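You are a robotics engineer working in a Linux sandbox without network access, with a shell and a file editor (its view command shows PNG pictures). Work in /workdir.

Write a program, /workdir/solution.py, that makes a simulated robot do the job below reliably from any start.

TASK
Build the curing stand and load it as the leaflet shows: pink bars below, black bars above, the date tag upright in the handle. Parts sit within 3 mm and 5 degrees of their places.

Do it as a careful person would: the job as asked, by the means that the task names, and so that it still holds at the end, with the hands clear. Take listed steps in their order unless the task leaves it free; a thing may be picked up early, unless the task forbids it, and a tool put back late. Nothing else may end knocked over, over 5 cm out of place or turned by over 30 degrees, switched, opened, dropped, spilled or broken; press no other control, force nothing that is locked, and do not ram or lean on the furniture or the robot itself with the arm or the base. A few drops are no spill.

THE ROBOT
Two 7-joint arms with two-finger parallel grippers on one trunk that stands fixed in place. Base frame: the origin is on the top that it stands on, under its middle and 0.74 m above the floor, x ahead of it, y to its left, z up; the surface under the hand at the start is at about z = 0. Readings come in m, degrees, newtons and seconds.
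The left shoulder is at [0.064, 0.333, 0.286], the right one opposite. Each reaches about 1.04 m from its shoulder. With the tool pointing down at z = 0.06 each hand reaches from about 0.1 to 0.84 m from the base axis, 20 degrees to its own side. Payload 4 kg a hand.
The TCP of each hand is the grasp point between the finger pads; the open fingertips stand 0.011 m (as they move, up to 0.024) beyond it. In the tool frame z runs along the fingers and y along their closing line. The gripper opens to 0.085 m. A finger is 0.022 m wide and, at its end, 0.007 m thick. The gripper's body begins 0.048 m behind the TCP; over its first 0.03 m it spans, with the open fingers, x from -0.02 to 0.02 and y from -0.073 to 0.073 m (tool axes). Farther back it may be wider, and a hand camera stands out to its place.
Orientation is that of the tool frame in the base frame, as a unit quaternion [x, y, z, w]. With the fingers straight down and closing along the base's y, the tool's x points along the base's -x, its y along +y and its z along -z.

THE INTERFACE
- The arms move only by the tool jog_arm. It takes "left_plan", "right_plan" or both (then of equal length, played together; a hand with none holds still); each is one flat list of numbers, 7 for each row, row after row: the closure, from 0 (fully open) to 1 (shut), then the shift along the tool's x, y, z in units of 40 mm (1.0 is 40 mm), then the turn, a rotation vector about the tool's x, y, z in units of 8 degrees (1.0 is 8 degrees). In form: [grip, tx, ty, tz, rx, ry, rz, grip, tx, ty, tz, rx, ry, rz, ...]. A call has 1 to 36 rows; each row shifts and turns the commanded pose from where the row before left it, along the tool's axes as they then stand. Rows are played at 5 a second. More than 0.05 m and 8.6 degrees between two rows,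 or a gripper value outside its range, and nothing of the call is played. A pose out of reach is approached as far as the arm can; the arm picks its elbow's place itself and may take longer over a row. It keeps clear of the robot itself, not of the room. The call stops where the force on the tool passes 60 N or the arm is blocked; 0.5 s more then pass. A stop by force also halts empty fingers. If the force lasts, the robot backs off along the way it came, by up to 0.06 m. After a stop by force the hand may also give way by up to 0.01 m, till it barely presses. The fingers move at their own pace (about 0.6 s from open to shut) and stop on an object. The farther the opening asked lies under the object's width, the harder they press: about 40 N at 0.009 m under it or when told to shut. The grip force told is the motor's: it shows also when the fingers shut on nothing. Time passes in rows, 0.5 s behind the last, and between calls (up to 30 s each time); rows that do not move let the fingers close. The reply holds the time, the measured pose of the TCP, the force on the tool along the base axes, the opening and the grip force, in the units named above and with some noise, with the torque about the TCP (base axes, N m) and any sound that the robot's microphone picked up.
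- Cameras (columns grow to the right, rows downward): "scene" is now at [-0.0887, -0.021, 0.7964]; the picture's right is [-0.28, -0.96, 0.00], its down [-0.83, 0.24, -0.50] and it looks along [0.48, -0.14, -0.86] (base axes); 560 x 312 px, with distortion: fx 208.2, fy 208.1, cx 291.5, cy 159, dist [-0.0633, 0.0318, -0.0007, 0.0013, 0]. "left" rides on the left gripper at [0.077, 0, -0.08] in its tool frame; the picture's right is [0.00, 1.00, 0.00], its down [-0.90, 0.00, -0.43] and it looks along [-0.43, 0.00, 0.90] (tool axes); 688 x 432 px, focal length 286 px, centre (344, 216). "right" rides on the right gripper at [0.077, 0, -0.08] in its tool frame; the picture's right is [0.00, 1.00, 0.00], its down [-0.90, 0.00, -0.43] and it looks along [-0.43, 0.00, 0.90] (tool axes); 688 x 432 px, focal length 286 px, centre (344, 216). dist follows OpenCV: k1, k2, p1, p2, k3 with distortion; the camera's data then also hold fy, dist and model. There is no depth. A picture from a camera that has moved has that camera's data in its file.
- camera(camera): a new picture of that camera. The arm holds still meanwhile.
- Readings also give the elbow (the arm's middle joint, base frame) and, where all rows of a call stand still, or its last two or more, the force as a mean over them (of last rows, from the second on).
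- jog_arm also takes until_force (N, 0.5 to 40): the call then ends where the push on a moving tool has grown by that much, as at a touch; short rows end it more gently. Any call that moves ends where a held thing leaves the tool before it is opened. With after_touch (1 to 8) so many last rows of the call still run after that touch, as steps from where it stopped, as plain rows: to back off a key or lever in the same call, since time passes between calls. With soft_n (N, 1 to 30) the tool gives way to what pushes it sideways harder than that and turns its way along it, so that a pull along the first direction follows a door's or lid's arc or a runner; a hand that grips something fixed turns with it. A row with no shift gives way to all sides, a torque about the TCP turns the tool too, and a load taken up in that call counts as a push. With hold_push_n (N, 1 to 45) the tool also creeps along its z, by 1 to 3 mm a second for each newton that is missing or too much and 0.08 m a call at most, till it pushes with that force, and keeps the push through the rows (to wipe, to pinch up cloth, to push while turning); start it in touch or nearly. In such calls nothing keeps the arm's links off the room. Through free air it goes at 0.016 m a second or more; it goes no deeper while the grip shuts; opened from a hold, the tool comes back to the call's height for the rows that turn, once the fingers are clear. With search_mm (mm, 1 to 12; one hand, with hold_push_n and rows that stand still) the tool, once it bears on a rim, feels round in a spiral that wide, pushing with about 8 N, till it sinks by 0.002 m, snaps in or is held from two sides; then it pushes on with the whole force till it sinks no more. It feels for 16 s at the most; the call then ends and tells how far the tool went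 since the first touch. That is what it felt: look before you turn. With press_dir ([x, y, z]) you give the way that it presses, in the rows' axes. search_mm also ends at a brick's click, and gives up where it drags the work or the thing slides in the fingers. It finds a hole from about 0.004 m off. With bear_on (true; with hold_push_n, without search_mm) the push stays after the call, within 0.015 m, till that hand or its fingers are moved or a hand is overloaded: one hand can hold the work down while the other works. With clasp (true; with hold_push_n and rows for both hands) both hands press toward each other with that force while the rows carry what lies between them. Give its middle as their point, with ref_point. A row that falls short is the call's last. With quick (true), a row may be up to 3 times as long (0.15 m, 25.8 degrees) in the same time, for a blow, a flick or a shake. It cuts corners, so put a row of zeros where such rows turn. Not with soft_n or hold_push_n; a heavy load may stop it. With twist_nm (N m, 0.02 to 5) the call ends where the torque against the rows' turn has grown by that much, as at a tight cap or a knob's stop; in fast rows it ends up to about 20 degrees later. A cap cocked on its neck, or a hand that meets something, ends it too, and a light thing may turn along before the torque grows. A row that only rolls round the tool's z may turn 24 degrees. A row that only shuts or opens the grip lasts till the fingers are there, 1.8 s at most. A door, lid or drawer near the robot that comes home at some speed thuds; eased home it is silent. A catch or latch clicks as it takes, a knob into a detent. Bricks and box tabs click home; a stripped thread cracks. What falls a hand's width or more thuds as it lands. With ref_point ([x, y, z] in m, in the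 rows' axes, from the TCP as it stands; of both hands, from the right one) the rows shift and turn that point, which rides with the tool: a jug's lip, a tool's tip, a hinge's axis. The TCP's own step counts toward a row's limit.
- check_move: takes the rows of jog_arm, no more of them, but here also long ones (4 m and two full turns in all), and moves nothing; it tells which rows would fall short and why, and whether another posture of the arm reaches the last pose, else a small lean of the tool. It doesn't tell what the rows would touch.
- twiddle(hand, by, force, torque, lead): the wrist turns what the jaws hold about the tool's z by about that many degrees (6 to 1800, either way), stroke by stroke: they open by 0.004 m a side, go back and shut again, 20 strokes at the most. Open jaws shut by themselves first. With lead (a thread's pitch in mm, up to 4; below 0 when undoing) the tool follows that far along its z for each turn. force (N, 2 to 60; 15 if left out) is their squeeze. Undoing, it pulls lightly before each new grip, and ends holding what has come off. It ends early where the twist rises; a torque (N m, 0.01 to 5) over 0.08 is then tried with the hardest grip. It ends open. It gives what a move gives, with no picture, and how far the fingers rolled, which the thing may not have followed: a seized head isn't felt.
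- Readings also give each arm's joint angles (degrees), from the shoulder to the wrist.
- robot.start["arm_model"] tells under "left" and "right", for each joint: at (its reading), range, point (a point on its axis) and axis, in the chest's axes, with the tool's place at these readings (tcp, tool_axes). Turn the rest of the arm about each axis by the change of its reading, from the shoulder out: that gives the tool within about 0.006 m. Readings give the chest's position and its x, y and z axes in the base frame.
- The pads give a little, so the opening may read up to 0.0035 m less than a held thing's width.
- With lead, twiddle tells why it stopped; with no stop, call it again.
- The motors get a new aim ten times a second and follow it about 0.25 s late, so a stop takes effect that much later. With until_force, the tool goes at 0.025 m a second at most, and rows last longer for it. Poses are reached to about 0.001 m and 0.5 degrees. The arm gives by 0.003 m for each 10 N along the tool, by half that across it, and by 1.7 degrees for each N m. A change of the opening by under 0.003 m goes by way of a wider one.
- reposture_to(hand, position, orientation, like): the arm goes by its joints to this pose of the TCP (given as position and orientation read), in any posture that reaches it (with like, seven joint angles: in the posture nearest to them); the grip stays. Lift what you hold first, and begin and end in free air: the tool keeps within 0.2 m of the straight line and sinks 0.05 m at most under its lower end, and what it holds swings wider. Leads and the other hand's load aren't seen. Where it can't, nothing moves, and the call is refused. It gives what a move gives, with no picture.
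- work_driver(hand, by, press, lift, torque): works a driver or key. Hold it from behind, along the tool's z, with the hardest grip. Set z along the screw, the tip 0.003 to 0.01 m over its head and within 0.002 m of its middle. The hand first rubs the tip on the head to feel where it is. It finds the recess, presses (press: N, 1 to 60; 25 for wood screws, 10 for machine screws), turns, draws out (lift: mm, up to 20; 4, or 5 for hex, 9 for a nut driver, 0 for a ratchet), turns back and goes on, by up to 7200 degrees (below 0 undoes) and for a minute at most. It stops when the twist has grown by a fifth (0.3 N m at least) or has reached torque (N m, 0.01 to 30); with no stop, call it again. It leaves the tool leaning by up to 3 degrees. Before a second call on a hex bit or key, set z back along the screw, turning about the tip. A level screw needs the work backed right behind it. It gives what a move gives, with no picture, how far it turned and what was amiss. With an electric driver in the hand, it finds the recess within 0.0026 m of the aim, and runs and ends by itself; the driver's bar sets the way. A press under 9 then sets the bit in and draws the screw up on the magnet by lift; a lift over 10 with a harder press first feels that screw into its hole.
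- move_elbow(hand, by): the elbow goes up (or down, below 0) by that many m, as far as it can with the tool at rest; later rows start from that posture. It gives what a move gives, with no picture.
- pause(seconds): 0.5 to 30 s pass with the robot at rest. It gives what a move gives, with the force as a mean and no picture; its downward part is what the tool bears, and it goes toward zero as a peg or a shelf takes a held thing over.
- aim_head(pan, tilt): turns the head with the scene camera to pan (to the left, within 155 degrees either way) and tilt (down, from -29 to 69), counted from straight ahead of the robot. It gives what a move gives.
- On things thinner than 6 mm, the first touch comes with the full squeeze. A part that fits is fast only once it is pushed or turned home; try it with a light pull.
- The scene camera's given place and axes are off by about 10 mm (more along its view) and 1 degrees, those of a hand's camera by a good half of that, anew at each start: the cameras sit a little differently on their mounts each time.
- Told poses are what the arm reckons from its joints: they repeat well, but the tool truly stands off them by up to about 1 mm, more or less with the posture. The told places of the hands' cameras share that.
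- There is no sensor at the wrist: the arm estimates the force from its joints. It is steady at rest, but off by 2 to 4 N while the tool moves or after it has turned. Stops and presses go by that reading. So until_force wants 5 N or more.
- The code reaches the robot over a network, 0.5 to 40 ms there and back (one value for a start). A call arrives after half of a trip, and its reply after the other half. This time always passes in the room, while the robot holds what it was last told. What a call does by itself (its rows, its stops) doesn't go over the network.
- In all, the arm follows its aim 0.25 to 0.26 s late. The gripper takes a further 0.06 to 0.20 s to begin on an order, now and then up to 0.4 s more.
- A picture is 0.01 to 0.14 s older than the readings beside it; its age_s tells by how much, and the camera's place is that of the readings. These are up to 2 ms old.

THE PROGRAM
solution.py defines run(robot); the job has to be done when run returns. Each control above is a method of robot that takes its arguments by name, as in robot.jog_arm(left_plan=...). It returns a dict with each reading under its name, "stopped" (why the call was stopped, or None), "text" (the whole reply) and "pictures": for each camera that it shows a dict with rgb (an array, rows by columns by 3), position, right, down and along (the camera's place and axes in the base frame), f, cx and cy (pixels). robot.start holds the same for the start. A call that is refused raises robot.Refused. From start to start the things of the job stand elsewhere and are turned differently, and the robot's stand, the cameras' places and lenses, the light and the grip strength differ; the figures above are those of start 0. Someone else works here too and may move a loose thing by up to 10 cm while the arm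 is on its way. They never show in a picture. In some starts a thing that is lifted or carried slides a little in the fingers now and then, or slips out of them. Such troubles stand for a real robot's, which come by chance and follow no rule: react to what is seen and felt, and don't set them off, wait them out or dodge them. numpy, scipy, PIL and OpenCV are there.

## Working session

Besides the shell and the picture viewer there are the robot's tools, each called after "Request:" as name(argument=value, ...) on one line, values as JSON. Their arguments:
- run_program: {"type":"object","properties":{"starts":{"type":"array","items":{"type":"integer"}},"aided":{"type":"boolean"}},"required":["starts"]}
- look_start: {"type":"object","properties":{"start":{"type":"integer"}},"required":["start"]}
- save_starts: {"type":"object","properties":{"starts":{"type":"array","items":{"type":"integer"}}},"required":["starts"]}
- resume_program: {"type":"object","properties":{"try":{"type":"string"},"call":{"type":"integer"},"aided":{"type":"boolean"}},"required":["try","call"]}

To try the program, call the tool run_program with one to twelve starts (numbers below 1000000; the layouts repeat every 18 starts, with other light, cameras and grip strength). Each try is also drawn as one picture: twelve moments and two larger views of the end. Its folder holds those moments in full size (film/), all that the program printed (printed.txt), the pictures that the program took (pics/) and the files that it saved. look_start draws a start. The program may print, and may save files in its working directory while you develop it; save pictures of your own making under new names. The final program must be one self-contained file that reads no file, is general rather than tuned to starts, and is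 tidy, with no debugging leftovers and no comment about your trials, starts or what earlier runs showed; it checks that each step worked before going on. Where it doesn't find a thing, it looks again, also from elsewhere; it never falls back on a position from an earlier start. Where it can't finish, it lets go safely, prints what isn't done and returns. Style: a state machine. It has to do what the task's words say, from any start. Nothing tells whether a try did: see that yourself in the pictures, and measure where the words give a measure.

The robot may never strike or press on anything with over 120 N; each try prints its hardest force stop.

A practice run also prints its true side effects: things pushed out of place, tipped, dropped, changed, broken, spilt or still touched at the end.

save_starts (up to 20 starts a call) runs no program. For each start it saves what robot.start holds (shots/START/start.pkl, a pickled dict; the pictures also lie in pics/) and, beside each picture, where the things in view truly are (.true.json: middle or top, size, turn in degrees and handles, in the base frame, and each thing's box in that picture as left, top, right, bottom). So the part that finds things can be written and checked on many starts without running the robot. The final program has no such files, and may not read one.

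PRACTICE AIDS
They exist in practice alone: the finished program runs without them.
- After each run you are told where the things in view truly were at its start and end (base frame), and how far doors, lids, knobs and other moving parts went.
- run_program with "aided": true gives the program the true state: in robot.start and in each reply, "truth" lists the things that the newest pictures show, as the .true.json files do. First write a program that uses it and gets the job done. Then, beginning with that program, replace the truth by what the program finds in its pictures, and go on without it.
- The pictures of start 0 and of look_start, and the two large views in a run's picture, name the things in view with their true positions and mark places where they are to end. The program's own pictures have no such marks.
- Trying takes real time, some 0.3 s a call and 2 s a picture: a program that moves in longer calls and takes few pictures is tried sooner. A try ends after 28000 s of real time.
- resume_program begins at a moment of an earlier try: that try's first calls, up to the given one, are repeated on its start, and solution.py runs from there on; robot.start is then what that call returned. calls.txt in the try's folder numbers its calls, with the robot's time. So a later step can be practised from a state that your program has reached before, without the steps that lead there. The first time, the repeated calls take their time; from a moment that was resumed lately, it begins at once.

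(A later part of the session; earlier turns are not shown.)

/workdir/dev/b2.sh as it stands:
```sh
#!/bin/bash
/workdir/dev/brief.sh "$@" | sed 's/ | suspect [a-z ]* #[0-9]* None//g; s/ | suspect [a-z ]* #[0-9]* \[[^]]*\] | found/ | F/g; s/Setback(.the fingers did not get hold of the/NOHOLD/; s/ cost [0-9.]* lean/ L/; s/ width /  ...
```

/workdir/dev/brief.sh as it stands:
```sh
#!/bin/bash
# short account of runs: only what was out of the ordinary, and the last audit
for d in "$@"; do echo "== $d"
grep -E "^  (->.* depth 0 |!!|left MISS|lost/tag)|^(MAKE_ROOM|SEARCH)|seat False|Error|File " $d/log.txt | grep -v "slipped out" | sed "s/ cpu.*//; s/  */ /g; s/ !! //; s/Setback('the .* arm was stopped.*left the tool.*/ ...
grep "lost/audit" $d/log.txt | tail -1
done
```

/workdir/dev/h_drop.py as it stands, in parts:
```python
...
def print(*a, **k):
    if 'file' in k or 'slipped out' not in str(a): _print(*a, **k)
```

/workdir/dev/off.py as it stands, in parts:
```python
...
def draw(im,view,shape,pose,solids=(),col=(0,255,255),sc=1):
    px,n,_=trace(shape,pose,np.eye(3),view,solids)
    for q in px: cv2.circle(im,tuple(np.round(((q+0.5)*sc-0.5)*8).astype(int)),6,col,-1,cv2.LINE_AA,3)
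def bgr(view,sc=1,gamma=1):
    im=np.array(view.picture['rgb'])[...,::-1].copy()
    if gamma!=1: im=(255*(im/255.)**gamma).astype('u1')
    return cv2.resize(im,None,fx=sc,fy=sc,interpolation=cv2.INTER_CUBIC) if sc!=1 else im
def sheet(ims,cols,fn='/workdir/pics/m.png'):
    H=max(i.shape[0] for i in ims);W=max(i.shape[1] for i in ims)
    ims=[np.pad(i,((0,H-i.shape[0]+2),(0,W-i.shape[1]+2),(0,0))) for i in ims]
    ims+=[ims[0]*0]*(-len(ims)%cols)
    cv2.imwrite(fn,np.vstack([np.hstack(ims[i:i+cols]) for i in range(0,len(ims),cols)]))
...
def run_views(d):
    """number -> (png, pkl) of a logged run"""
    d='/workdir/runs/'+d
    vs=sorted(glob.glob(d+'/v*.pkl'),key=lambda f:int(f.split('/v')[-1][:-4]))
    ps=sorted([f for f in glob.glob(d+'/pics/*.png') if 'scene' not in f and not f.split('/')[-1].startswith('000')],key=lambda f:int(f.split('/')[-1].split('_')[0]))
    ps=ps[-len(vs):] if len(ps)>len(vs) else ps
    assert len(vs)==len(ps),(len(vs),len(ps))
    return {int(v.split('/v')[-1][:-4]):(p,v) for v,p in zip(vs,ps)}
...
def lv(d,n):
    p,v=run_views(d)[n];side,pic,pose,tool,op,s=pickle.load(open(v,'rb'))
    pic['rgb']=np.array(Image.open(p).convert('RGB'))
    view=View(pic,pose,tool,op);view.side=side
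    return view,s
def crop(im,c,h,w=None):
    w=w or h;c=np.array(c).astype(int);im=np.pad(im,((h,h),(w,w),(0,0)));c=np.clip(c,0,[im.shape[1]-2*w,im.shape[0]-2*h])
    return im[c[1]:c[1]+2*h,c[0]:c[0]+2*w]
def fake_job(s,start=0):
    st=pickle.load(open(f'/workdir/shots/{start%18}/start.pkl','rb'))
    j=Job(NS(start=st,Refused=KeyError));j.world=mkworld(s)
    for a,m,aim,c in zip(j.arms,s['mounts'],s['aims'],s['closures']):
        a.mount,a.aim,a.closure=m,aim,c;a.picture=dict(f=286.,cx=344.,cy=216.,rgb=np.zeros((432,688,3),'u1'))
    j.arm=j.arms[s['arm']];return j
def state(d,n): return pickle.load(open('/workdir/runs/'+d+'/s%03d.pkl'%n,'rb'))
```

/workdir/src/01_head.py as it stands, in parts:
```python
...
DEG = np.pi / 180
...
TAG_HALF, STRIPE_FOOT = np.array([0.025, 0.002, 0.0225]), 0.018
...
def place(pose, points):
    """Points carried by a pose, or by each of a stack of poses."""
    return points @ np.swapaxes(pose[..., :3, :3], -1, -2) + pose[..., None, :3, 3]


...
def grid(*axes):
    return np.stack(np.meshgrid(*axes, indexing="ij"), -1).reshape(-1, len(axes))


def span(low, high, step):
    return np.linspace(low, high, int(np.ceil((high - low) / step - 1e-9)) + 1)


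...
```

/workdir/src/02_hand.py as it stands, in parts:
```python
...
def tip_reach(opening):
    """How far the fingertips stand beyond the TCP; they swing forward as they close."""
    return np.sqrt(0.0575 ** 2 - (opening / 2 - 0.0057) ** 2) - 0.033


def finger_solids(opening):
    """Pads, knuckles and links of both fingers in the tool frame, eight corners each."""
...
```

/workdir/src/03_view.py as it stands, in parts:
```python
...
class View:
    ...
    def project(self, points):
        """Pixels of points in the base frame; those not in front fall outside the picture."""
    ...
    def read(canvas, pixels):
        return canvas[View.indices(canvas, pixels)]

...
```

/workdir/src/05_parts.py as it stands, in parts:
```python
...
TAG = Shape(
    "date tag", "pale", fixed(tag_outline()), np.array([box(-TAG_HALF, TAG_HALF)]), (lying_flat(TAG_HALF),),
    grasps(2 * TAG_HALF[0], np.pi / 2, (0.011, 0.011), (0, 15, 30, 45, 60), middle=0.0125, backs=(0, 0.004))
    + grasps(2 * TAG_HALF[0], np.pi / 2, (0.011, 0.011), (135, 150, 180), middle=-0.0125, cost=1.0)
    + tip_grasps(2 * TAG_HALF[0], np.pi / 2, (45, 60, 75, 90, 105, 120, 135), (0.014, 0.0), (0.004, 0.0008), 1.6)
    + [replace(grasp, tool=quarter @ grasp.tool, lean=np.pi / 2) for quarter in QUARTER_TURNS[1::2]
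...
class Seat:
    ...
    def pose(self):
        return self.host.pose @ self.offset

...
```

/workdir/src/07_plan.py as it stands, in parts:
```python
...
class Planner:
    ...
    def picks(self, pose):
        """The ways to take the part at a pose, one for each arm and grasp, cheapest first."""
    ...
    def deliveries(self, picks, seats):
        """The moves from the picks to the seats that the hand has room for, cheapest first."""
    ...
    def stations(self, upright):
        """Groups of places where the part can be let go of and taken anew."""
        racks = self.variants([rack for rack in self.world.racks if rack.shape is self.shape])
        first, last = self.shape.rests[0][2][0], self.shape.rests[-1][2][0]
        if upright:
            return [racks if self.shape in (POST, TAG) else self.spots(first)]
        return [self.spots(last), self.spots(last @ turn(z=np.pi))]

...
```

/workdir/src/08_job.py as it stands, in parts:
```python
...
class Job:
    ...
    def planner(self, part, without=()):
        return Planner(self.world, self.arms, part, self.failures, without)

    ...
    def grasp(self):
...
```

Request:
run_program(starts=[47,48,49,50,51,52,53,54])

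```text
start 47: the program ran to its end; ended at 863 s after 484 calls; force stops 0; side effects: none; picture: runs/037_start47/film.png
truly, at the start (base frame, m): upper deck middle [0.211, 0.07, 0.035], turned 68.0 degrees; post middle [0.322, 0.285, 0.077], turned -90.0 degrees; post middle [0.322, 0.35, 0.077], turned -90.0 degrees; post middle [0.322, -0.145, 0.077], turned -90.0 degrees; post middle [0.322, -0.21, 0.077], turned -90.0 degrees; rose soap middle [0.285, 0.311, 0.051], turned 90.0 degrees; rose soap middle [0.292, -0.33, 0.051], turned 175.0 degrees; rose soap middle [0.504, 0.328, 0.051], turned 86.0 degrees; rose soap middle [0.266, -0.259, 0.051], turned 76.0 degrees; charcoal soap middle [0.445, -0.405, 0.019], turned 43.0 degrees; charcoal soap middle [0.291, 0.425, 0.051], turned -148.0 degrees; charcoal soap middle [0.581, -0.252, 0.014], turned 88.0 degrees; charcoal soap middle [0.23, 0.34, 0.051], turned -79.0 degrees; date tag middle [0.249, -0.177, 0.036], turned -90.0 degrees; lower deck middle [0.442, 0.07, 0.021], turned -90.0 degrees; leaflet middle [0.632, 0.07, 0.133], turned -90.0 degrees
truly, at the end (base frame, m): upper deck middle [0.442, 0.071, 0.159], turned 90.0 degrees; post middle [0.399, 0.205, 0.083], turned -150.0 degrees; post middle [0.485, 0.205, 0.083], turned 179.0 degrees; post middle [0.485, -0.065, 0.083], turned -60.0 degrees; post middle [0.399, -0.065, 0.083], turned 150.0 degrees; rose soap middle [0.442, 0.165, 0.069], turned 0.0 degrees; rose soap middle [0.442, -0.025, 0.069], turned -180.0 degrees; rose soap middle [0.443, 0.115, 0.069], turned -180.0 degrees; rose soap middle [0.442, 0.025, 0.069], turned 180.0 degrees; charcoal soap middle [0.443, 0.026, 0.181], turned 0.0 degrees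; charcoal soap middle [0.442, -0.025, 0.181], turned 0.0 degrees; charcoal soap middle [0.443, 0.166, 0.181], turned 180.0 degrees; charcoal soap middle [0.442, 0.116, 0.181], turned 0.0 degrees; date tag middle [0.442, 0.07, 0.196], turned 0.0 degrees; washcloth middle [0.306, -0.804, 0.02], its own corners [[0.313, -0.807, 0.003], [0.36, -0.908, 0.003], [0.207, -0.781, 0.003], [0.35, -0.662, 0.004]], 32% lying open; slat middle [0.147, -0.715, 0.009], turned -92.0 degrees
done

start 48: the program ran to its end; ended at 721 s after 403 calls; force stops 0; side effects: none; picture: runs/037_start48/film.png
truly, at the start (base frame, m): upper deck middle [0.254, -0.003, 0.035], turned 87.0 degrees; post middle [0.322, 0.185, 0.077], turned -90.0 degrees; post middle [0.322, 0.25, 0.077], turned -90.0 degrees; post middle [0.322, -0.245, 0.077], turned -90.0 degrees; post middle [0.322, -0.31, 0.077], turned -90.0 degrees; rose soap middle [0.234, 0.239, 0.051], turned -37.0 degrees; rose soap middle [0.437, -0.235, 0.051], turned 0.0 degrees; rose soap middle [0.419, 0.204, 0.051], turned 169.0 degrees; rose soap middle [0.307, -0.392, 0.051], turned -151.0 degrees; charcoal soap middle [0.395, -0.404, 0.051], turned -94.0 degrees; charcoal soap middle [0.361, 0.29, 0.051], turned 178.0 degrees; charcoal soap middle [0.61, -0.393, 0.042], turned -91.0 degrees; charcoal soap middle [0.401, 0.364, 0.051], turned 79.0 degrees; date tag middle [0.25, -0.277, 0.036], turned -90.0 degrees; leaflet middle [0.632, -0.03, 0.133], turned -90.0 degrees; lower deck middle [0.442, -0.03, 0.021], turned -90.0 degrees
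truly, at the end (base frame, m): upper deck middle [0.443, -0.029, 0.159], turned 90.0 degrees; post middle [0.485, 0.105, 0.083], turned 30.0 degrees; post middle [0.399, 0.105, 0.083], turned 60.0 degrees; post middle [0.485, -0.165, 0.083], turned 120.0 degrees; post middle [0.399, -0.165, 0.083], turned 0.0 degrees; rose soap middle [0.442, -0.074, 0.069], turned -179.0 degrees; rose soap middle [0.443, 0.015, 0.069], turned 0.0 degrees; rose soap middle [0.443, 0.065, 0.069], turned 180.0 degrees; rose soap middle [0.442, -0.125, 0.069], turned 0.0 degrees; charcoal soap middle [0.444, -0.124, 0.181], turned 1.0 degrees; charcoal soap middle [0.444, -0.074, 0.181], turned -180.0 degrees; charcoal soap middle [0.443, 0.016, 0.181], turned 0.0 degrees; charcoal soap middle [0.443, 0.066, 0.181], turned -180.0 degrees; date tag middle [0.442, -0.029, 0.196], turned 0.0 degrees; slat middle [0.147, -0.815, 0.009], turned -92.0 degrees; washcloth middle [0.306, -0.903, 0.02], its own corners [[0.314, -0.907, 0.003], [0.36, -1.008, 0.003], [0.207, -0.881, 0.003], [0.35, -0.762, 0.004]], 32% lying open
done

start 49: the program ran to its end; ended at 813 s after 459 calls; force stops 0; side effects: none; picture: runs/037_start49/film.png
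truly, at the start (base frame, m): upper deck middle [0.232, 0.02, 0.035], turned -90.0 degrees; post middle [0.272, 0.235, 0.077], turned -90.0 degrees; post middle [0.272, 0.3, 0.077], turned -90.0 degrees; post middle [0.272, -0.195, 0.077], turned -90.0 degrees; post middle [0.272, -0.26, 0.077], turned -90.0 degrees; rose soap middle [0.351, 0.288, 0.051], turned -52.0 degrees; rose soap middle [0.121, -0.031, 0.042], turned -38.0 degrees; rose soap middle [0.537, 0.413, 0.042], turned -167.0 degrees; rose soap middle [0.377, -0.183, 0.051], turned -60.0 degrees; charcoal soap middle [0.545, -0.406, 0.014], turned 86.0 degrees; charcoal soap middle [0.267, 0.383, 0.051], turned 175.0 degrees; charcoal soap middle [0.285, -0.349, 0.051], turned -29.0 degrees; charcoal soap middle [0.423, 0.37, 0.051], turned 179.0 degrees; date tag middle [0.2, -0.227, 0.036], turned -90.0 degrees; leaflet middle [0.583, 0.039, 0.133], turned -91.0 degrees; lower deck middle [0.392, 0.02, 0.021], turned -90.0 degrees
truly, at the end (base frame, m): upper deck middle [0.393, 0.021, 0.159], turned -90.0 degrees; post middle [0.349, 0.155, 0.083], turned -90.0 degrees; post middle [0.349, -0.115, 0.083], turned -60.0 degrees; post middle [0.435, 0.155, 0.083], turned 90.0 degrees; rose soap middle [0.392, 0.115, 0.069], turned 0.0 degrees; rose soap middle [0.392, -0.075, 0.069], turned 0.0 degrees; rose soap middle [0.393, -0.024, 0.069], turned 180.0 degrees; rose soap middle [0.393, 0.066, 0.069], turned 0.0 degrees; charcoal soap middle [0.393, 0.115, 0.181], turned -180.0 degrees; charcoal soap middle [0.392, -0.074, 0.181], turned 0.0 degrees; charcoal soap middle [0.392, 0.065, 0.181], turned -180.0 degrees; charcoal soap middle [0.394, -0.025, 0.181], turned 180.0 degrees;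 date tag middle [0.392, 0.02, 0.196], turned 180.0 degrees; washcloth middle [0.256, -0.854, 0.02], its own corners [[0.263, -0.857, 0.003], [0.31, -0.958, 0.003], [0.157, -0.831, 0.003], [0.3, -0.712, 0.004]], 32% lying open; slat middle [0.097, -0.765, 0.009], turned -92.0 degrees
done

start 50: the program ran to its end; ended at 1416 s after 750 calls; force stops 0; side effects: none; picture: runs/037_start50/film.png
truly, at the start (base frame, m): upper deck middle [0.282, 0.02, 0.035], turned -90.0 degrees; post middle [0.322, 0.235, 0.077], turned -90.0 degrees; post middle [0.322, 0.3, 0.077], turned -90.0 degrees; post middle [0.322, -0.195, 0.077], turned -90.0 degrees; post middle [0.322, -0.26, 0.077], turned -90.0 degrees; rose soap middle [0.513, 0.267, 0.051], turned 171.0 degrees; rose soap middle [0.488, -0.447, 0.042], turned -88.0 degrees; rose soap middle [0.502, 0.516, 0.042], turned 148.0 degrees; rose soap middle [0.134, -0.117, 0.042], turned 48.0 degrees; charcoal soap middle [0.404, -0.251, 0.051], turned -24.0 degrees; charcoal soap middle [0.256, 0.37, 0.051], turned 80.0 degrees; charcoal soap middle [0.494, -0.3, 0.051], turned -90.0 degrees; charcoal soap middle [0.39, 0.413, 0.051], turned -152.0 degrees; date tag middle [0.25, -0.227, 0.036], turned -90.0 degrees; lower deck middle [0.442, 0.02, 0.021], turned -90.0 degrees; leaflet middle [0.632, 0.02, 0.133], turned -90.0 degrees
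truly, at the end (base frame, m): upper deck middle [0.442, 0.02, 0.159], turned -90.0 degrees; post middle [0.399, 0.155, 0.083], turned -150.0 degrees; post middle [0.485, 0.155, 0.083], turned -30.0 degrees; post middle [0.485, -0.114, 0.083], turned -73.0 degrees; post middle [0.399, -0.115, 0.083], turned 0.0 degrees; rose soap middle [0.443, -0.075, 0.069], turned -180.0 degrees; rose soap middle [0.442, -0.025, 0.069], turned 0.0 degrees; rose soap middle [0.442, 0.065, 0.069], turned 0.0 degrees; rose soap middle [0.443, 0.115, 0.069], turned -180.0 degrees; charcoal soap middle [0.442, 0.065, 0.181], turned 1.0 degrees; charcoal soap middle [0.442, -0.025, 0.181], turned -179.0 degrees; charcoal soap middle [0.443, -0.075, 0.181], turned 1.0 degrees; charcoal soap middle [0.443, 0.115, 0.181], turned -179.0 degrees; date tag middle [0.443, 0.021, 0.196], turned 0.0 degrees; washcloth middle [0.306, -0.853, 0.02], its own corners [[0.313, -0.857, 0.003], [0.36, -0.958, 0.003], [0.207, -0.831, 0.003], [0.35, -0.712, 0.004]], 32% lying open; slat middle [0.147, -0.765, 0.009], turned -92.0 degrees
carry: the left arm was stopped: stopped in row 8 (left hand): the held thing left the tool; the commanded pose is now the measured one
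align: the pink bar has slid too far in the fingers
grasp: the black bar has slipped out of the fingers
recover: the left arm was stopped: stopped in row 1 (left hand): the held thing left the tool; the commanded pose is now the measured one
carry: the left arm was stopped: stopped in row 10 (left hand): the held thing left the tool; the commanded pose is now the measured one
grasp: the fingers did not get hold of the date tag
grasp: the fingers did not get hold of the date tag
grasp: the fingers did not get hold of the date tag
grasp: the fingers did not get hold of the date tag
grasp: the fingers did not get hold of the date tag
grasp: the fingers did not get hold of the date tag
done

start 51: the program ran to its end; ended at 741 s after 414 calls; force stops 0; side effects: none; picture: runs/037_start51/film.png
truly, at the start (base frame, m): upper deck middle [0.236, 0.015, 0.035], turned 88.0 degrees; post middle [0.322, 0.285, 0.077], turned -90.0 degrees; post middle [0.322, 0.35, 0.077], turned -90.0 degrees; post middle [0.322, -0.145, 0.077], turned -90.0 degrees; post middle [0.322, -0.21, 0.077], turned -90.0 degrees; rose soap middle [0.559, 0.586, 0.042], turned 104.0 degrees; rose soap middle [0.539, -0.239, 0.042], turned 86.0 degrees; rose soap middle [0.476, 0.268, 0.051], turned 167.0 degrees; rose soap middle [0.105, -0.199, 0.042], turned 131.0 degrees; charcoal soap middle [0.427, -0.216, 0.051], turned 128.0 degrees; charcoal soap middle [0.227, 0.327, 0.051], turned -123.0 degrees; charcoal soap middle [0.361, -0.346, 0.051], turned 115.0 degrees; charcoal soap middle [0.358, 0.468, 0.051], turned -99.0 degrees; date tag middle [0.25, -0.177, 0.036], turned -90.0 degrees; leaflet middle [0.632, 0.07, 0.133], turned -90.0 degrees; lower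 deck middle [0.442, 0.07, 0.021], turned -90.0 degrees
truly, at the end (base frame, m): upper deck middle [0.442, 0.07, 0.159], turned -90.0 degrees; post middle [0.485, 0.205, 0.083], turned 0.0 degrees; post middle [0.399, -0.065, 0.083], turned 150.0 degrees; post middle [0.485, -0.065, 0.083], turned 60.0 degrees; post middle [0.399, 0.205, 0.083], turned -30.0 degrees; rose soap middle [0.442, 0.165, 0.069], turned 0.0 degrees; rose soap middle [0.442, -0.024, 0.069], turned -180.0 degrees; rose soap middle [0.442, 0.115, 0.069], turned 180.0 degrees; rose soap middle [0.442, 0.025, 0.069], turned 1.0 degrees; charcoal soap middle [0.443, -0.025, 0.181], turned 180.0 degrees; charcoal soap middle [0.441, 0.115, 0.181], turned 0.0 degrees; charcoal soap middle [0.443, 0.025, 0.181], turned 180.0 degrees; charcoal soap middle [0.444, 0.165, 0.181], turned 0.0 degrees; date tag middle [0.442, 0.07, 0.196], turned 0.0 degrees; washcloth middle [0.306, -0.803, 0.02], its own corners [[0.313, -0.807, 0.003], [0.36, -0.908, 0.003], [0.207, -0.781, 0.003], [0.35, -0.662, 0.004]], 32% lying open; slat middle [0.147, -0.715, 0.009], turned -92.0 degrees
done

start 52: the program ran to its end; ended at 936 s after 527 calls; force stops 0; side effects: none; picture: runs/037_start52/film.png
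truly, at the start (base frame, m): upper deck middle [0.306, 0.003, 0.035], turned 88.0 degrees; post middle [0.322, 0.235, 0.077], turned -90.0 degrees; post middle [0.322, 0.3, 0.077], turned -90.0 degrees; post middle [0.322, -0.195, 0.077], turned -90.0 degrees; post middle [0.322, -0.26, 0.077], turned -90.0 degrees; rose soap middle [0.282, 0.37, 0.051], turned 1.0 degrees; rose soap middle [0.372, -0.468, 0.042], turned -132.0 degrees; rose soap middle [0.445, 0.326, 0.051], turned -132.0 degrees; rose soap middle [0.304, -0.322, 0.051], turned 27.0 degrees; charcoal soap middle [0.47, -0.29, 0.051], turned -155.0 degrees; charcoal soap middle [0.334, 0.527, 0.042], turned 113.0 degrees; charcoal soap middle [0.585, -0.348, 0.014], turned -72.0 degrees; charcoal soap middle [0.58, 0.351, 0.014], turned 80.0 degrees; date tag middle [0.25, -0.227, 0.036], turned -90.0 degrees; leaflet middle [0.632, 0.02, 0.133], turned -90.0 degrees; lower deck middle [0.442, 0.02, 0.021], turned -90.0 degrees
truly, at the end (base frame, m): upper deck middle [0.443, 0.02, 0.159], turned 90.0 degrees; post middle [0.485, 0.156, 0.083], turned -30.0 degrees; post middle [0.399, 0.155, 0.083], turned -133.0 degrees; post middle [0.485, -0.115, 0.083], turned -60.0 degrees; post middle [0.399, -0.115, 0.083], turned 150.0 degrees; rose soap middle [0.442, 0.116, 0.069], turned 0.0 degrees; rose soap middle [0.442, -0.024, 0.069], turned 0.0 degrees; rose soap middle [0.442, 0.065, 0.069], turned -180.0 degrees; rose soap middle [0.442, -0.075, 0.069], turned 0.0 degrees; charcoal soap middle [0.443, -0.075, 0.181], turned 180.0 degrees; charcoal soap middle [0.443, 0.115, 0.181], turned -1.0 degrees; charcoal soap middle [0.442, -0.026, 0.181], turned 0.0 degrees; charcoal soap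 middle [0.443, 0.065, 0.181], turned -179.0 degrees; date tag middle [0.442, 0.019, 0.196], turned 0.0 degrees; washcloth middle [0.306, -0.853, 0.02], its own corners [[0.313, -0.857, 0.003], [0.36, -0.958, 0.003], [0.207, -0.831, 0.003], [0.35, -0.712, 0.004]], 32% lying open; slat middle [0.147, -0.765, 0.009], turned -92.0 degrees
carry: the left arm was stopped: stopped in row 7 (left hand): the held thing left the tool; the commanded pose is now the measured one
align: the right arm fell short by 4 mm, 0 degrees
recover: the right arm was stopped: stopped in row 3 (right hand): the held thing left the tool; the commanded pose is now the measured one
done

start 53: the program ran to its end; ended at 810 s after 457 calls; force stops 0; side effects: none; picture: runs/037_start53/film.png
truly, at the start (base frame, m): upper deck middle [0.21, 0.082, 0.035], turned 139.0 degrees; post middle [0.322, 0.285, 0.077], turned -90.0 degrees; post middle [0.322, 0.35, 0.077], turned -90.0 degrees; post middle [0.322, -0.145, 0.077], turned -90.0 degrees; post middle [0.322, -0.21, 0.077], turned -90.0 degrees; rose soap middle [0.279, 0.447, 0.051], turned 92.0 degrees; rose soap middle [0.23, -0.12, 0.051], turned -6.0 degrees; rose soap middle [0.38, 0.377, 0.051], turned -111.0 degrees; rose soap middle [0.342, -0.285, 0.051], turned -166.0 degrees; charcoal soap middle [0.453, -0.321, 0.051], turned -150.0 degrees; charcoal soap middle [0.572, 0.389, 0.014], turned 55.0 degrees; charcoal soap middle [0.09, -0.149, 0.042], turned 101.0 degrees; charcoal soap middle [0.425, 0.49, 0.051], turned 102.0 degrees; date tag middle [0.25, -0.177, 0.036], turned -90.0 degrees; lower deck middle [0.442, 0.07, 0.021], turned -90.0 degrees; leaflet middle [0.632, 0.072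, 0.133], turned -90.0 degrees
truly, at the end (base frame, m): upper deck middle [0.442, 0.07, 0.159], turned 90.0 degrees; post middle [0.485, 0.206, 0.083], turned 0.0 degrees; post middle [0.399, 0.205, 0.083], turned -180.0 degrees; post middle [0.485, -0.065, 0.083], turned -59.0 degrees; post middle [0.399, -0.065, 0.083], turned 150.0 degrees; rose soap middle [0.442, 0.165, 0.069], turned 0.0 degrees; rose soap middle [0.443, 0.026, 0.069], turned -180.0 degrees; rose soap middle [0.442, 0.115, 0.069], turned -180.0 degrees; rose soap middle [0.442, -0.025, 0.069], turned 180.0 degrees; charcoal soap middle [0.443, -0.025, 0.181], turned 180.0 degrees; charcoal soap middle [0.443, 0.114, 0.181], turned 0.0 degrees; charcoal soap middle [0.443, 0.025, 0.181], turned -180.0 degrees; charcoal soap middle [0.443, 0.165, 0.181], turned 180.0 degrees; date tag middle [0.442, 0.07, 0.196], turned 0.0 degrees; washcloth middle [0.306, -0.803, 0.02], its own corners [[0.313, -0.807, 0.003], [0.36, -0.908, 0.003], [0.207, -0.781, 0.003], [0.35, -0.662, 0.004]], 32% lying open; slat middle [0.147, -0.715, 0.009], turned -92.0 degrees
done

start 54: the program ran to its end; ended at 838 s after 484 calls; force stops 0; side effects: none; picture: runs/037_start54/film.png
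truly, at the start (base frame, m): upper deck middle [0.232, -0.13, 0.035], turned -90.0 degrees; post middle [0.272, 0.085, 0.077], turned -90.0 degrees; post middle [0.272, 0.15, 0.077], turned -90.0 degrees; post middle [0.272, -0.345, 0.077], turned -90.0 degrees; post middle [0.272, -0.41, 0.077], turned -90.0 degrees; rose soap middle [0.356, 0.377, 0.042], turned -85.0 degrees; rose soap middle [0.111, -0.183, 0.042], turned 64.0 degrees; rose soap middle [0.334, 0.206, 0.051], turned 42.0 degrees; rose soap middle [0.505, -0.6, 0.014], turned 40.0 degrees; charcoal soap middle [0.193, -0.504, 0.051], turned -36.0 degrees; charcoal soap middle [0.424, 0.219, 0.051], turned 164.0 degrees; charcoal soap middle [0.348, -0.338, 0.051], turned -130.0 degrees; charcoal soap middle [0.226, 0.227, 0.051], turned -5.0 degrees; date tag middle [0.199, -0.377, 0.036], turned -90.0 degrees; leaflet middle [0.582, -0.13, 0.133], turned -90.0 degrees; lower deck middle [0.392, -0.13, 0.021], turned -90.0 degrees
truly, at the end (base frame, m): upper deck middle [0.392, -0.131, 0.159], turned -90.0 degrees; post middle [0.435, 0.005, 0.083], turned -150.0 degrees; post middle [0.349, 0.005, 0.083], turned 60.0 degrees; post middle [0.435, -0.265, 0.083], turned 12.0 degrees; post middle [0.349, -0.265, 0.083], turned -30.0 degrees; rose soap middle [0.393, -0.175, 0.069], turned 1.0 degrees; rose soap middle [0.393, -0.086, 0.069], turned -179.0 degrees; rose soap middle [0.393, -0.036, 0.069], turned -180.0 degrees; rose soap middle [0.391, -0.225, 0.069], turned -180.0 degrees; charcoal soap middle [0.392, -0.225, 0.181], turned 0.0 degrees; charcoal soap middle [0.393, -0.036, 0.181], turned -180.0 degrees; charcoal soap middle [0.393, -0.175, 0.181], turned 0.0 degrees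; charcoal soap middle [0.393, -0.085, 0.181], turned 180.0 degrees; date tag middle [0.391, -0.131, 0.196], turned -1.0 degrees; slat middle [0.097, -0.915, 0.009], turned -92.0 degrees; washcloth middle [0.256, -1.004, 0.02], its own corners [[0.263, -1.007, 0.003], [0.31, -1.108, 0.003], [0.157, -0.981, 0.003], [0.3, -0.862, 0.004]], 32% lying open
carry: the left arm was stopped: stopped in row 10 (left hand): the held thing left the tool; the commanded pose is now the measured one
align: the date tag has slid too far in the fingers
done
```

```bash
cd /workdir; dev/b2.sh runs/037_start50 runs/037_start52 runs/037_start54 | cut -c1-210; grep -h "lost/audit\|tag top" runs/037_start49/log.txt | cut -c1-150; grep -h "tag top" runs/037_start*/log.txt | tr '\n' ' '
```

```text
== runs/037_start50
SLIP | S#76 | found pink bar 0.76 [413 547 38] u[1 0 -0]
MAKE_ROOM (#82)
 -> pink bar 3 left L 120 w28 from [412 547 37] to [362 -460 41 ]
 -> pink bar 3 right L 135 w75 from [363 -460 41] to [141 179 14 ]
 -> pink bar 3 right L 75 w75 from [141 179 13] to [382 -340 23 ]
 -> pink bar 3 right L 75 w75 from [382 -340 23 ] to [402 -340 50 ]
Setback('the pink bar has slid too far in the fingers')
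SLIP | S#497 | found black bar 0.78 [255 369 51] u[0 0 1]
SLIP | S#547 | F date tag 0.77 [289 -200 23] u[0 0.85 0.53]
NOHOLD date tag') | S#570 | found date tag 0.70 [285 -205 23] u[-0.01 -0.82 0.57]
NOHOLD date tag') | S#586 | found date tag 0.75 [284 -202 22] u[-0.02 -0.87 0.49]
NOHOLD date tag') | S#603 | found date tag 0.72 [283 -198 22] u[0.02 0.88 0.48]
NOHOLD date tag') | S#619 | found date tag 0.76 [283 -195 22] u[-0.02 -0.88 0.48]
NOHOLD date tag') | S#635 | found date tag 0.76 [284 -192 22] u[0.02 0.88 0.48]
NOHOLD date tag') | S#651 | found date tag 0.76 [283 -188 22] u[0.01 0.88 0.47]
held date tag True #675 [-2.5 0 -2.5 0 -0.1 -0 ]
 seat False lost False
held date tag True #700 [1 -0.1 5.3 0 -0.4 -0 ]
 seat False lost False
 lost/tag top 0.7
  lost/audit da1.2/0.8 bl1.1/0.8 bl0.2/0.5 bl0.6/0.5 bl0.8/0.5
== runs/037_start52
SLIP | S#307 | found black bar 0.77 [329 503 42] u[-0 -0.01 1 ]
 -> black bar 13 left L 90 w75 from [580 350 14 ] to [281 -22 23 ]
 -> black bar 13 left L 60 w75 from [281 -23 23] to [281 -22 50 ]
held black bar True #373 [10 -0.1 10 0 0.6 0 ]
 -> black bar 10 right L 90 w75 from [584 -347 13] to [280 77 23 ]
Setback('the right arm fell short by 4 mm, 0 degrees')
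SLIP | S#426 | found black bar 0.60 [281 77 20] u[-0.04 1 0.02]
 -> black bar 10 right L 60 w75 from [280 77 20] to [466 -279 50 ]
held black bar True #464 [-0.3 -0 6.5 0.1 -0.2 -0 ] |  left MISS
held black bar True #472 [0.2 -0 5.4 0 -0 -0 ]
 lost/tag top -0.6
  lost/audit da0.8/0.3 bl0.5/0.1 bl0.2/0.6 bl0.9/0.6 bl0.6/1.2
== runs/037_start54
 -> pink bar 3 right L 75 w75 from [505 -599 13] to [472 -610 41 ]
SLIP | S#275 | found upper deck 0.84 [233 -130 22] u[-0 -0 1]
held black bar True #321 [-0.5 0.1 3.4 0.1 -0.4 0 ]
held black bar True #348 [-0.5 0.1 5.2 0.1 -0.1 0 ]
Setback('the date tag has slid too far in the fingers') |  left MISS
 seat False lost False
 lost/tag top -0.2
  lost/audit da0.6/0.6 bl0.4/0.3 bl1.1/0.5 bl1.2/0.7 bl0.7/0.6
  lost/audit pi0.9/0.4 pi0.5/0.9 pi1.3/0.2 pi0.8/0.4
  lost/audit up!202.1/0.2 po0.4/0.2 pi0.7/0.4 po0.6/0.3 pi0.4/1.0 po0.6/0.3 pi1.1/0.5 po0.6/0.2 pi1.0/0.5
  lost/audit up1.4/0.2
  lost/audit bl1.1/0.3 bl0.9/0.1 bl1.5/0.5 bl0.3/0.5
  lost/tag top -0.7
  lost/audit da1.4/0.9 bl1.3/0.8 bl1.0/0.4 bl1.6/0.3 bl0.3/0.5
  lost/tag top -0.6   lost/tag top -0.4   lost/tag top -0.7   lost/tag top 0.7   lost/tag top -0.6   lost/tag top -0.6   lost/tag top 0.4   lost/tag top -0.2 
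```

```bash
cd /workdir && awk '/^CHOOSE \(#56[0-9]/{p=1} /^SEARCH \(#586/{exit} p' runs/037_start50/log.txt | grep -v "  err\| look" | sed 's/ J=\[[^]]*\]//; s/jog_arm //; s/ sig .* at / at /' | cut -c1-150 | grep -A9 -e "->" -e "^GRASP" | head -44; cd dev; cat > t_x.py <<'E'
from off import *
R=run_views('037_start50'); ks=[k for k in R if 556<k<680]; print(ks)
ims=[]
import re
log=open('/workdir/runs/037_start50/log.txt').read()
g=[int(x) for x in re.findall(r'^GRASP \(#(\d+)',log,re.M) if 556<int(x)<680]; print(g)
for n in g[:3]+g[-1:]:
  for m in (n,min(k for k in ks if k>n)):
    v,s=lv('037_start50',m); im=bgr(v,1.5,0.7); pose=s['parts'][1][0]; draw(im,v,TAG,pose,sc=1.5)
    im=crop(im,1.5*v.project(pose[:3,3]),150,180).copy(); cv2.putText(im,str(m),(5,15),0,0.5,(0,255,255),1); ims.append(im)
sheet(ims,4)
E
python3 t_x.py
```

```text
  -> date tag 1 left cost 5.1 lean 45 width 50 depth 14 from [ 289.16 -199.83   22.96] to [ 250.7  -227.46   35.62] cpu 1.3
APPROACH (#560)
   #561 1056s l rows=12  p=[ 294.7 -200.7  136.3] F=[-1.  2. -1.] w=85.3 g=0
      fit date tag s=0.86 n=148 d [ 0.72 -0.38  0.51  0.07  0.64  0.1 ] at [ 289.88 -200.21   23.47]
GRASP (#562)
   #563 1058s l rows=6  p=[ 296.3 -201.3  136.3] F=[-2.  0.  0.] w=85.3 g=0
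   #564 1059s l rows=3  p=[ 296.3 -201.3  136.3] F=[-2.  1.  0.] w=72.4 g=0
   #565 1061s l rows=6  p=[ 296.  -201.1   61.9] F=[0. 0. 2.] w=72.4 g=0
   #566 1062s l rows=3 {'until_force': 12} p=[ 296.6 -200.5   53.5] F=[-1.  0. -1.] w=72.4 g=0
   #567 1064s l rows=3  p=[ 296.7 -201.    55.2] F=[-1.  0.  0.] w=39.7 g=0
   #568 1065s l rows=3  p=[ 296.4 -200.7   53.4] F=[ 0.  0. -3.] w=72.4 g=0
  !! Setback('the fingers did not get hold of the date tag')
RECOVER (#568)
   #569 1068s l rows=9  p=[ 296.8 -200.5  192.6] F=[-2.  0. -2.] w=72.4 g=0
--
  -> date tag 1 left cost 3.5 lean 45 width 50 depth 14 from [ 284.57 -204.7    22.74] to [ 250.7  -227.46   35.62] cpu 1.3
APPROACH (#576)
   #577 1087s l rows=10  p=[ 291.8 -205.   137.4] F=[ 0.  0. -1.] w=85.3 g=0
      fit date tag s=0.66 n=148 d [ 0.01 -0.37  0.11  0.07  0.63 -0.24] at [ 284.58 -205.08   22.85]
GRASP (#578)
   #579 1089s l rows=6  p=[ 292.3 -205.8  137.8] F=[-0. -0. -2.] w=85.3 g=0
   #580 1090s l rows=3  p=[ 292.4 -205.8  137.7] F=[-0. -0. -1.] w=72.4 g=0
   #581 1092s l rows=6  p=[ 292.9 -205.4   63.9] F=[-1. -1. -1.] w=72.4 g=0
   #582 1093s l rows=4 {'until_force': 12} p=[ 291.4 -205.7   49.8] F=[ 1.  0. -1.] w=72.4 g=0
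   #583 1095s l rows=3  p=[ 291.  -206.5   52.5] F=[-1.  0.  2.] w=39.7 g=1
   #584 1096s l rows=3  p=[ 291.2 -205.4   50.6] F=[ 0.  1. -2.] w=72.4 g=0
  !! Setback('the fingers did not get hold of the date tag')
RECOVER (#584)
   #585 1099s l rows=10  p=[ 291.4 -205.6  192.2] F=[-1.  2.  0.] w=72.4 g=0
[558, 560, 562, 572, 574, 576, 578, 588, 590, 592, 595, 605, 607, 609, 611, 621, 623, 625, 627, 637, 639, 641, 643, 653, 655, 657, 659, 665, 668, 670, 675]
[562, 578, 595, 611, 627, 643, 659]
```

View /workdir/pics/m.png

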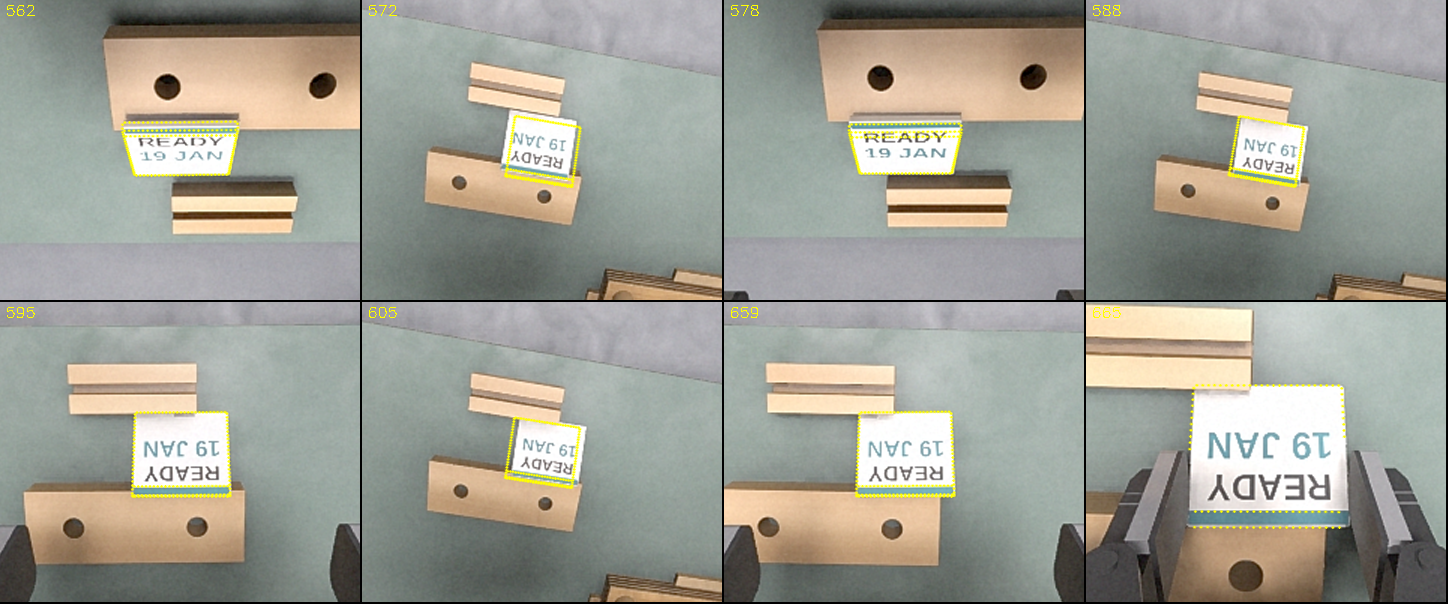

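```bash
cd /workdir && awk '/^CHOOSE \(#56[0-9]/{p=1} /^CARRY \(#666/{exit} p' runs/037_start50/log.txt | grep -A1 -e "-> date" -e "until_force" | grep -v "err\|APPROACH\|^--" | sed 's/ J=\[[^]]*\]//; s/jog_arm //; s/ sig .* at / at /' | cut -c1-110 | head -16; grep -A3 -e "until_force': 12" runs/037_start50/log.txt | grep "#66[34] " | cut -c1-120;  cd dev; cat > t_x.py <<'E'
from off import *
j=fake_job(state('037_start50',592),50); w=j.world; tag=w.parts[1]; pl=j.planner(tag)
racks=pl.stations(True)[0]
for p in pl.picks(tag.pose)[:26]:
    t=p.start@p.grasp.tool; pts=place(t,np.vstack(finger_solids(0.05)[:2]))
    pad=place(p.grasp.tool,grid(span(-0.011,0.011,0.001),[0],span(tip_reach(p.grasp.width)-0.038,tip_reach(p.grasp.width)-0.001,0.001)))
    area=(np.abs(pad)<=TAG_HALF).all(1).sum()
    print(p.arm.side[0],'%.1f g%.1f lean %.0f w%.0f'%(p.cost,p.grasp.cost,p.grasp.lean/DEG,1000*p.grasp.width),'tip z %.1f'%(1000*pts[:,2].min()),'area',area,'rack',len(pl.deliveries([p],racks)))
E
python3 t_x.py
```

```text
  -> date tag 1 left cost 5.1 lean 45 width 50 depth 14 from [ 289.16 -199.83   22.96] to [ 250.7  -227.46   3
   #566 1062s l rows=3 {'until_force': 12} p=[ 296.6 -200.5   53.5] F=[-1.  0. -1.] w=72.4 g=0
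  -> date tag 1 left cost 3.5 lean 45 width 50 depth 14 from [ 284.57 -204.7    22.74] to [ 250.7  -227.46   3
   #582 1093s l rows=4 {'until_force': 12} p=[ 291.4 -205.7   49.8] F=[ 1.  0. -1.] w=72.4 g=0
  -> date tag 1 left cost 5.1 lean 45 width 50 depth 14 from [ 284.37 -202.45   22.13] to [ 250.7  -227.46   3
   #599 1131s l rows=4 {'until_force': 12} p=[ 292.5 -202.9   52. ] F=[-1.  1. -0.] w=72.4 g=0
  -> date tag 1 left cost 6.6 lean 45 width 50 depth 14 from [ 283.45 -197.83   21.52] to [ 250.7  -227.46   3
   #615 1163s l rows=4 {'until_force': 12} p=[ 290.6 -199.2   51.7] F=[ 0. -2. -0.] w=72.4 g=0
  -> date tag 1 left cost 6.6 lean 45 width 50 depth 14 from [ 283.47 -195.17   21.93] to [ 250.7  -227.46   3
   #631 1199s l rows=4 {'until_force': 12} p=[ 292.5 -195.3   51.6] F=[-1.  0.  1.] w=72.4 g=0
  -> date tag 1 left cost 8.1 lean 45 width 50 depth 14 from [ 284.13 -192.06   21.98] to [ 250.7  -227.46   3
   #647 1231s l rows=4 {'until_force': 12} p=[ 292.5 -192.2   51.9] F=[ 3. -1. -1.] w=72.4 g=0
  -> date tag 1 left cost 7.4 lean 45 width 50 depth 14 from [ 283.16 -187.95   21.99] to [ 250.7  -227.46   3
   #663 1263s l rows=4 {'until_force': 12} p=[ 293.4 -187.7   49. ] F=[-2. -0.  3.] w=72.4 g=0
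   #663 1263s jog_arm l rows=4 {'until_force': 12} p=[ 293.4 -187.7   49. ] F=[-2. -0.  3.] w=72.4 g=0 J=[ 45  60 -29  6
   #664 1265s jog_arm l rows=3  p=[ 293.5 -187.7   49.1] F=[-1. -1.  3.] w=50.0 g=23 J=[ 45  60 -29  67  10  65 111]
r 3.3 g3.2 lean 45 w50 tip z 27.8 area 6 rack 0
l 3.6 g3.2 lean 60 w50 tip z 27.8 area 8 rack 0
l 3.6 g3.2 lean 60 w50 tip z 28.7 area 8 rack 0
l 3.6 g3.2 lean 45 w50 tip z 27.8 area 6 rack 1
l 3.6 g3.2 lean 45 w50 tip z 28.7 area 6 rack 1
l 4.2 g3.2 lean 75 w50 tip z 22.3 area 12 rack 0
l 4.2 g3.2 lean 75 w50 tip z 23.3 area 12 rack 0
r 4.5 g3.8 lean 45 w50 tip z 20.9 area 6 rack 0
r 4.8 g3.2 lean 60 w50 tip z 27.8 area 8 rack 0
l 4.8 g3.8 lean 45 w50 tip z 20.9 area 6 rack 0
l 4.8 g3.8 lean 45 w50 tip z 21.9 area 6 rack 0
l 6.0 g1.6 lean 75 w50 tip z 19.5 area 58 rack 0
l 6.0 g1.6 lean 75 w50 tip z 20.5 area 58 rack 0
l 6.0 g1.6 lean 60 w50 tip z 25.0 area 35 rack 0
l 6.0 g1.6 lean 60 w50 tip z 25.9 area 35 rack 0
r 6.3 g2.2 lean 45 w50 tip z 18.1 area 33 rack 0
l 6.6 g2.2 lean 45 w50 tip z 18.1 area 33 rack 0
l 6.6 g2.2 lean 45 w50 tip z 19.1 area 33 rack 0
```

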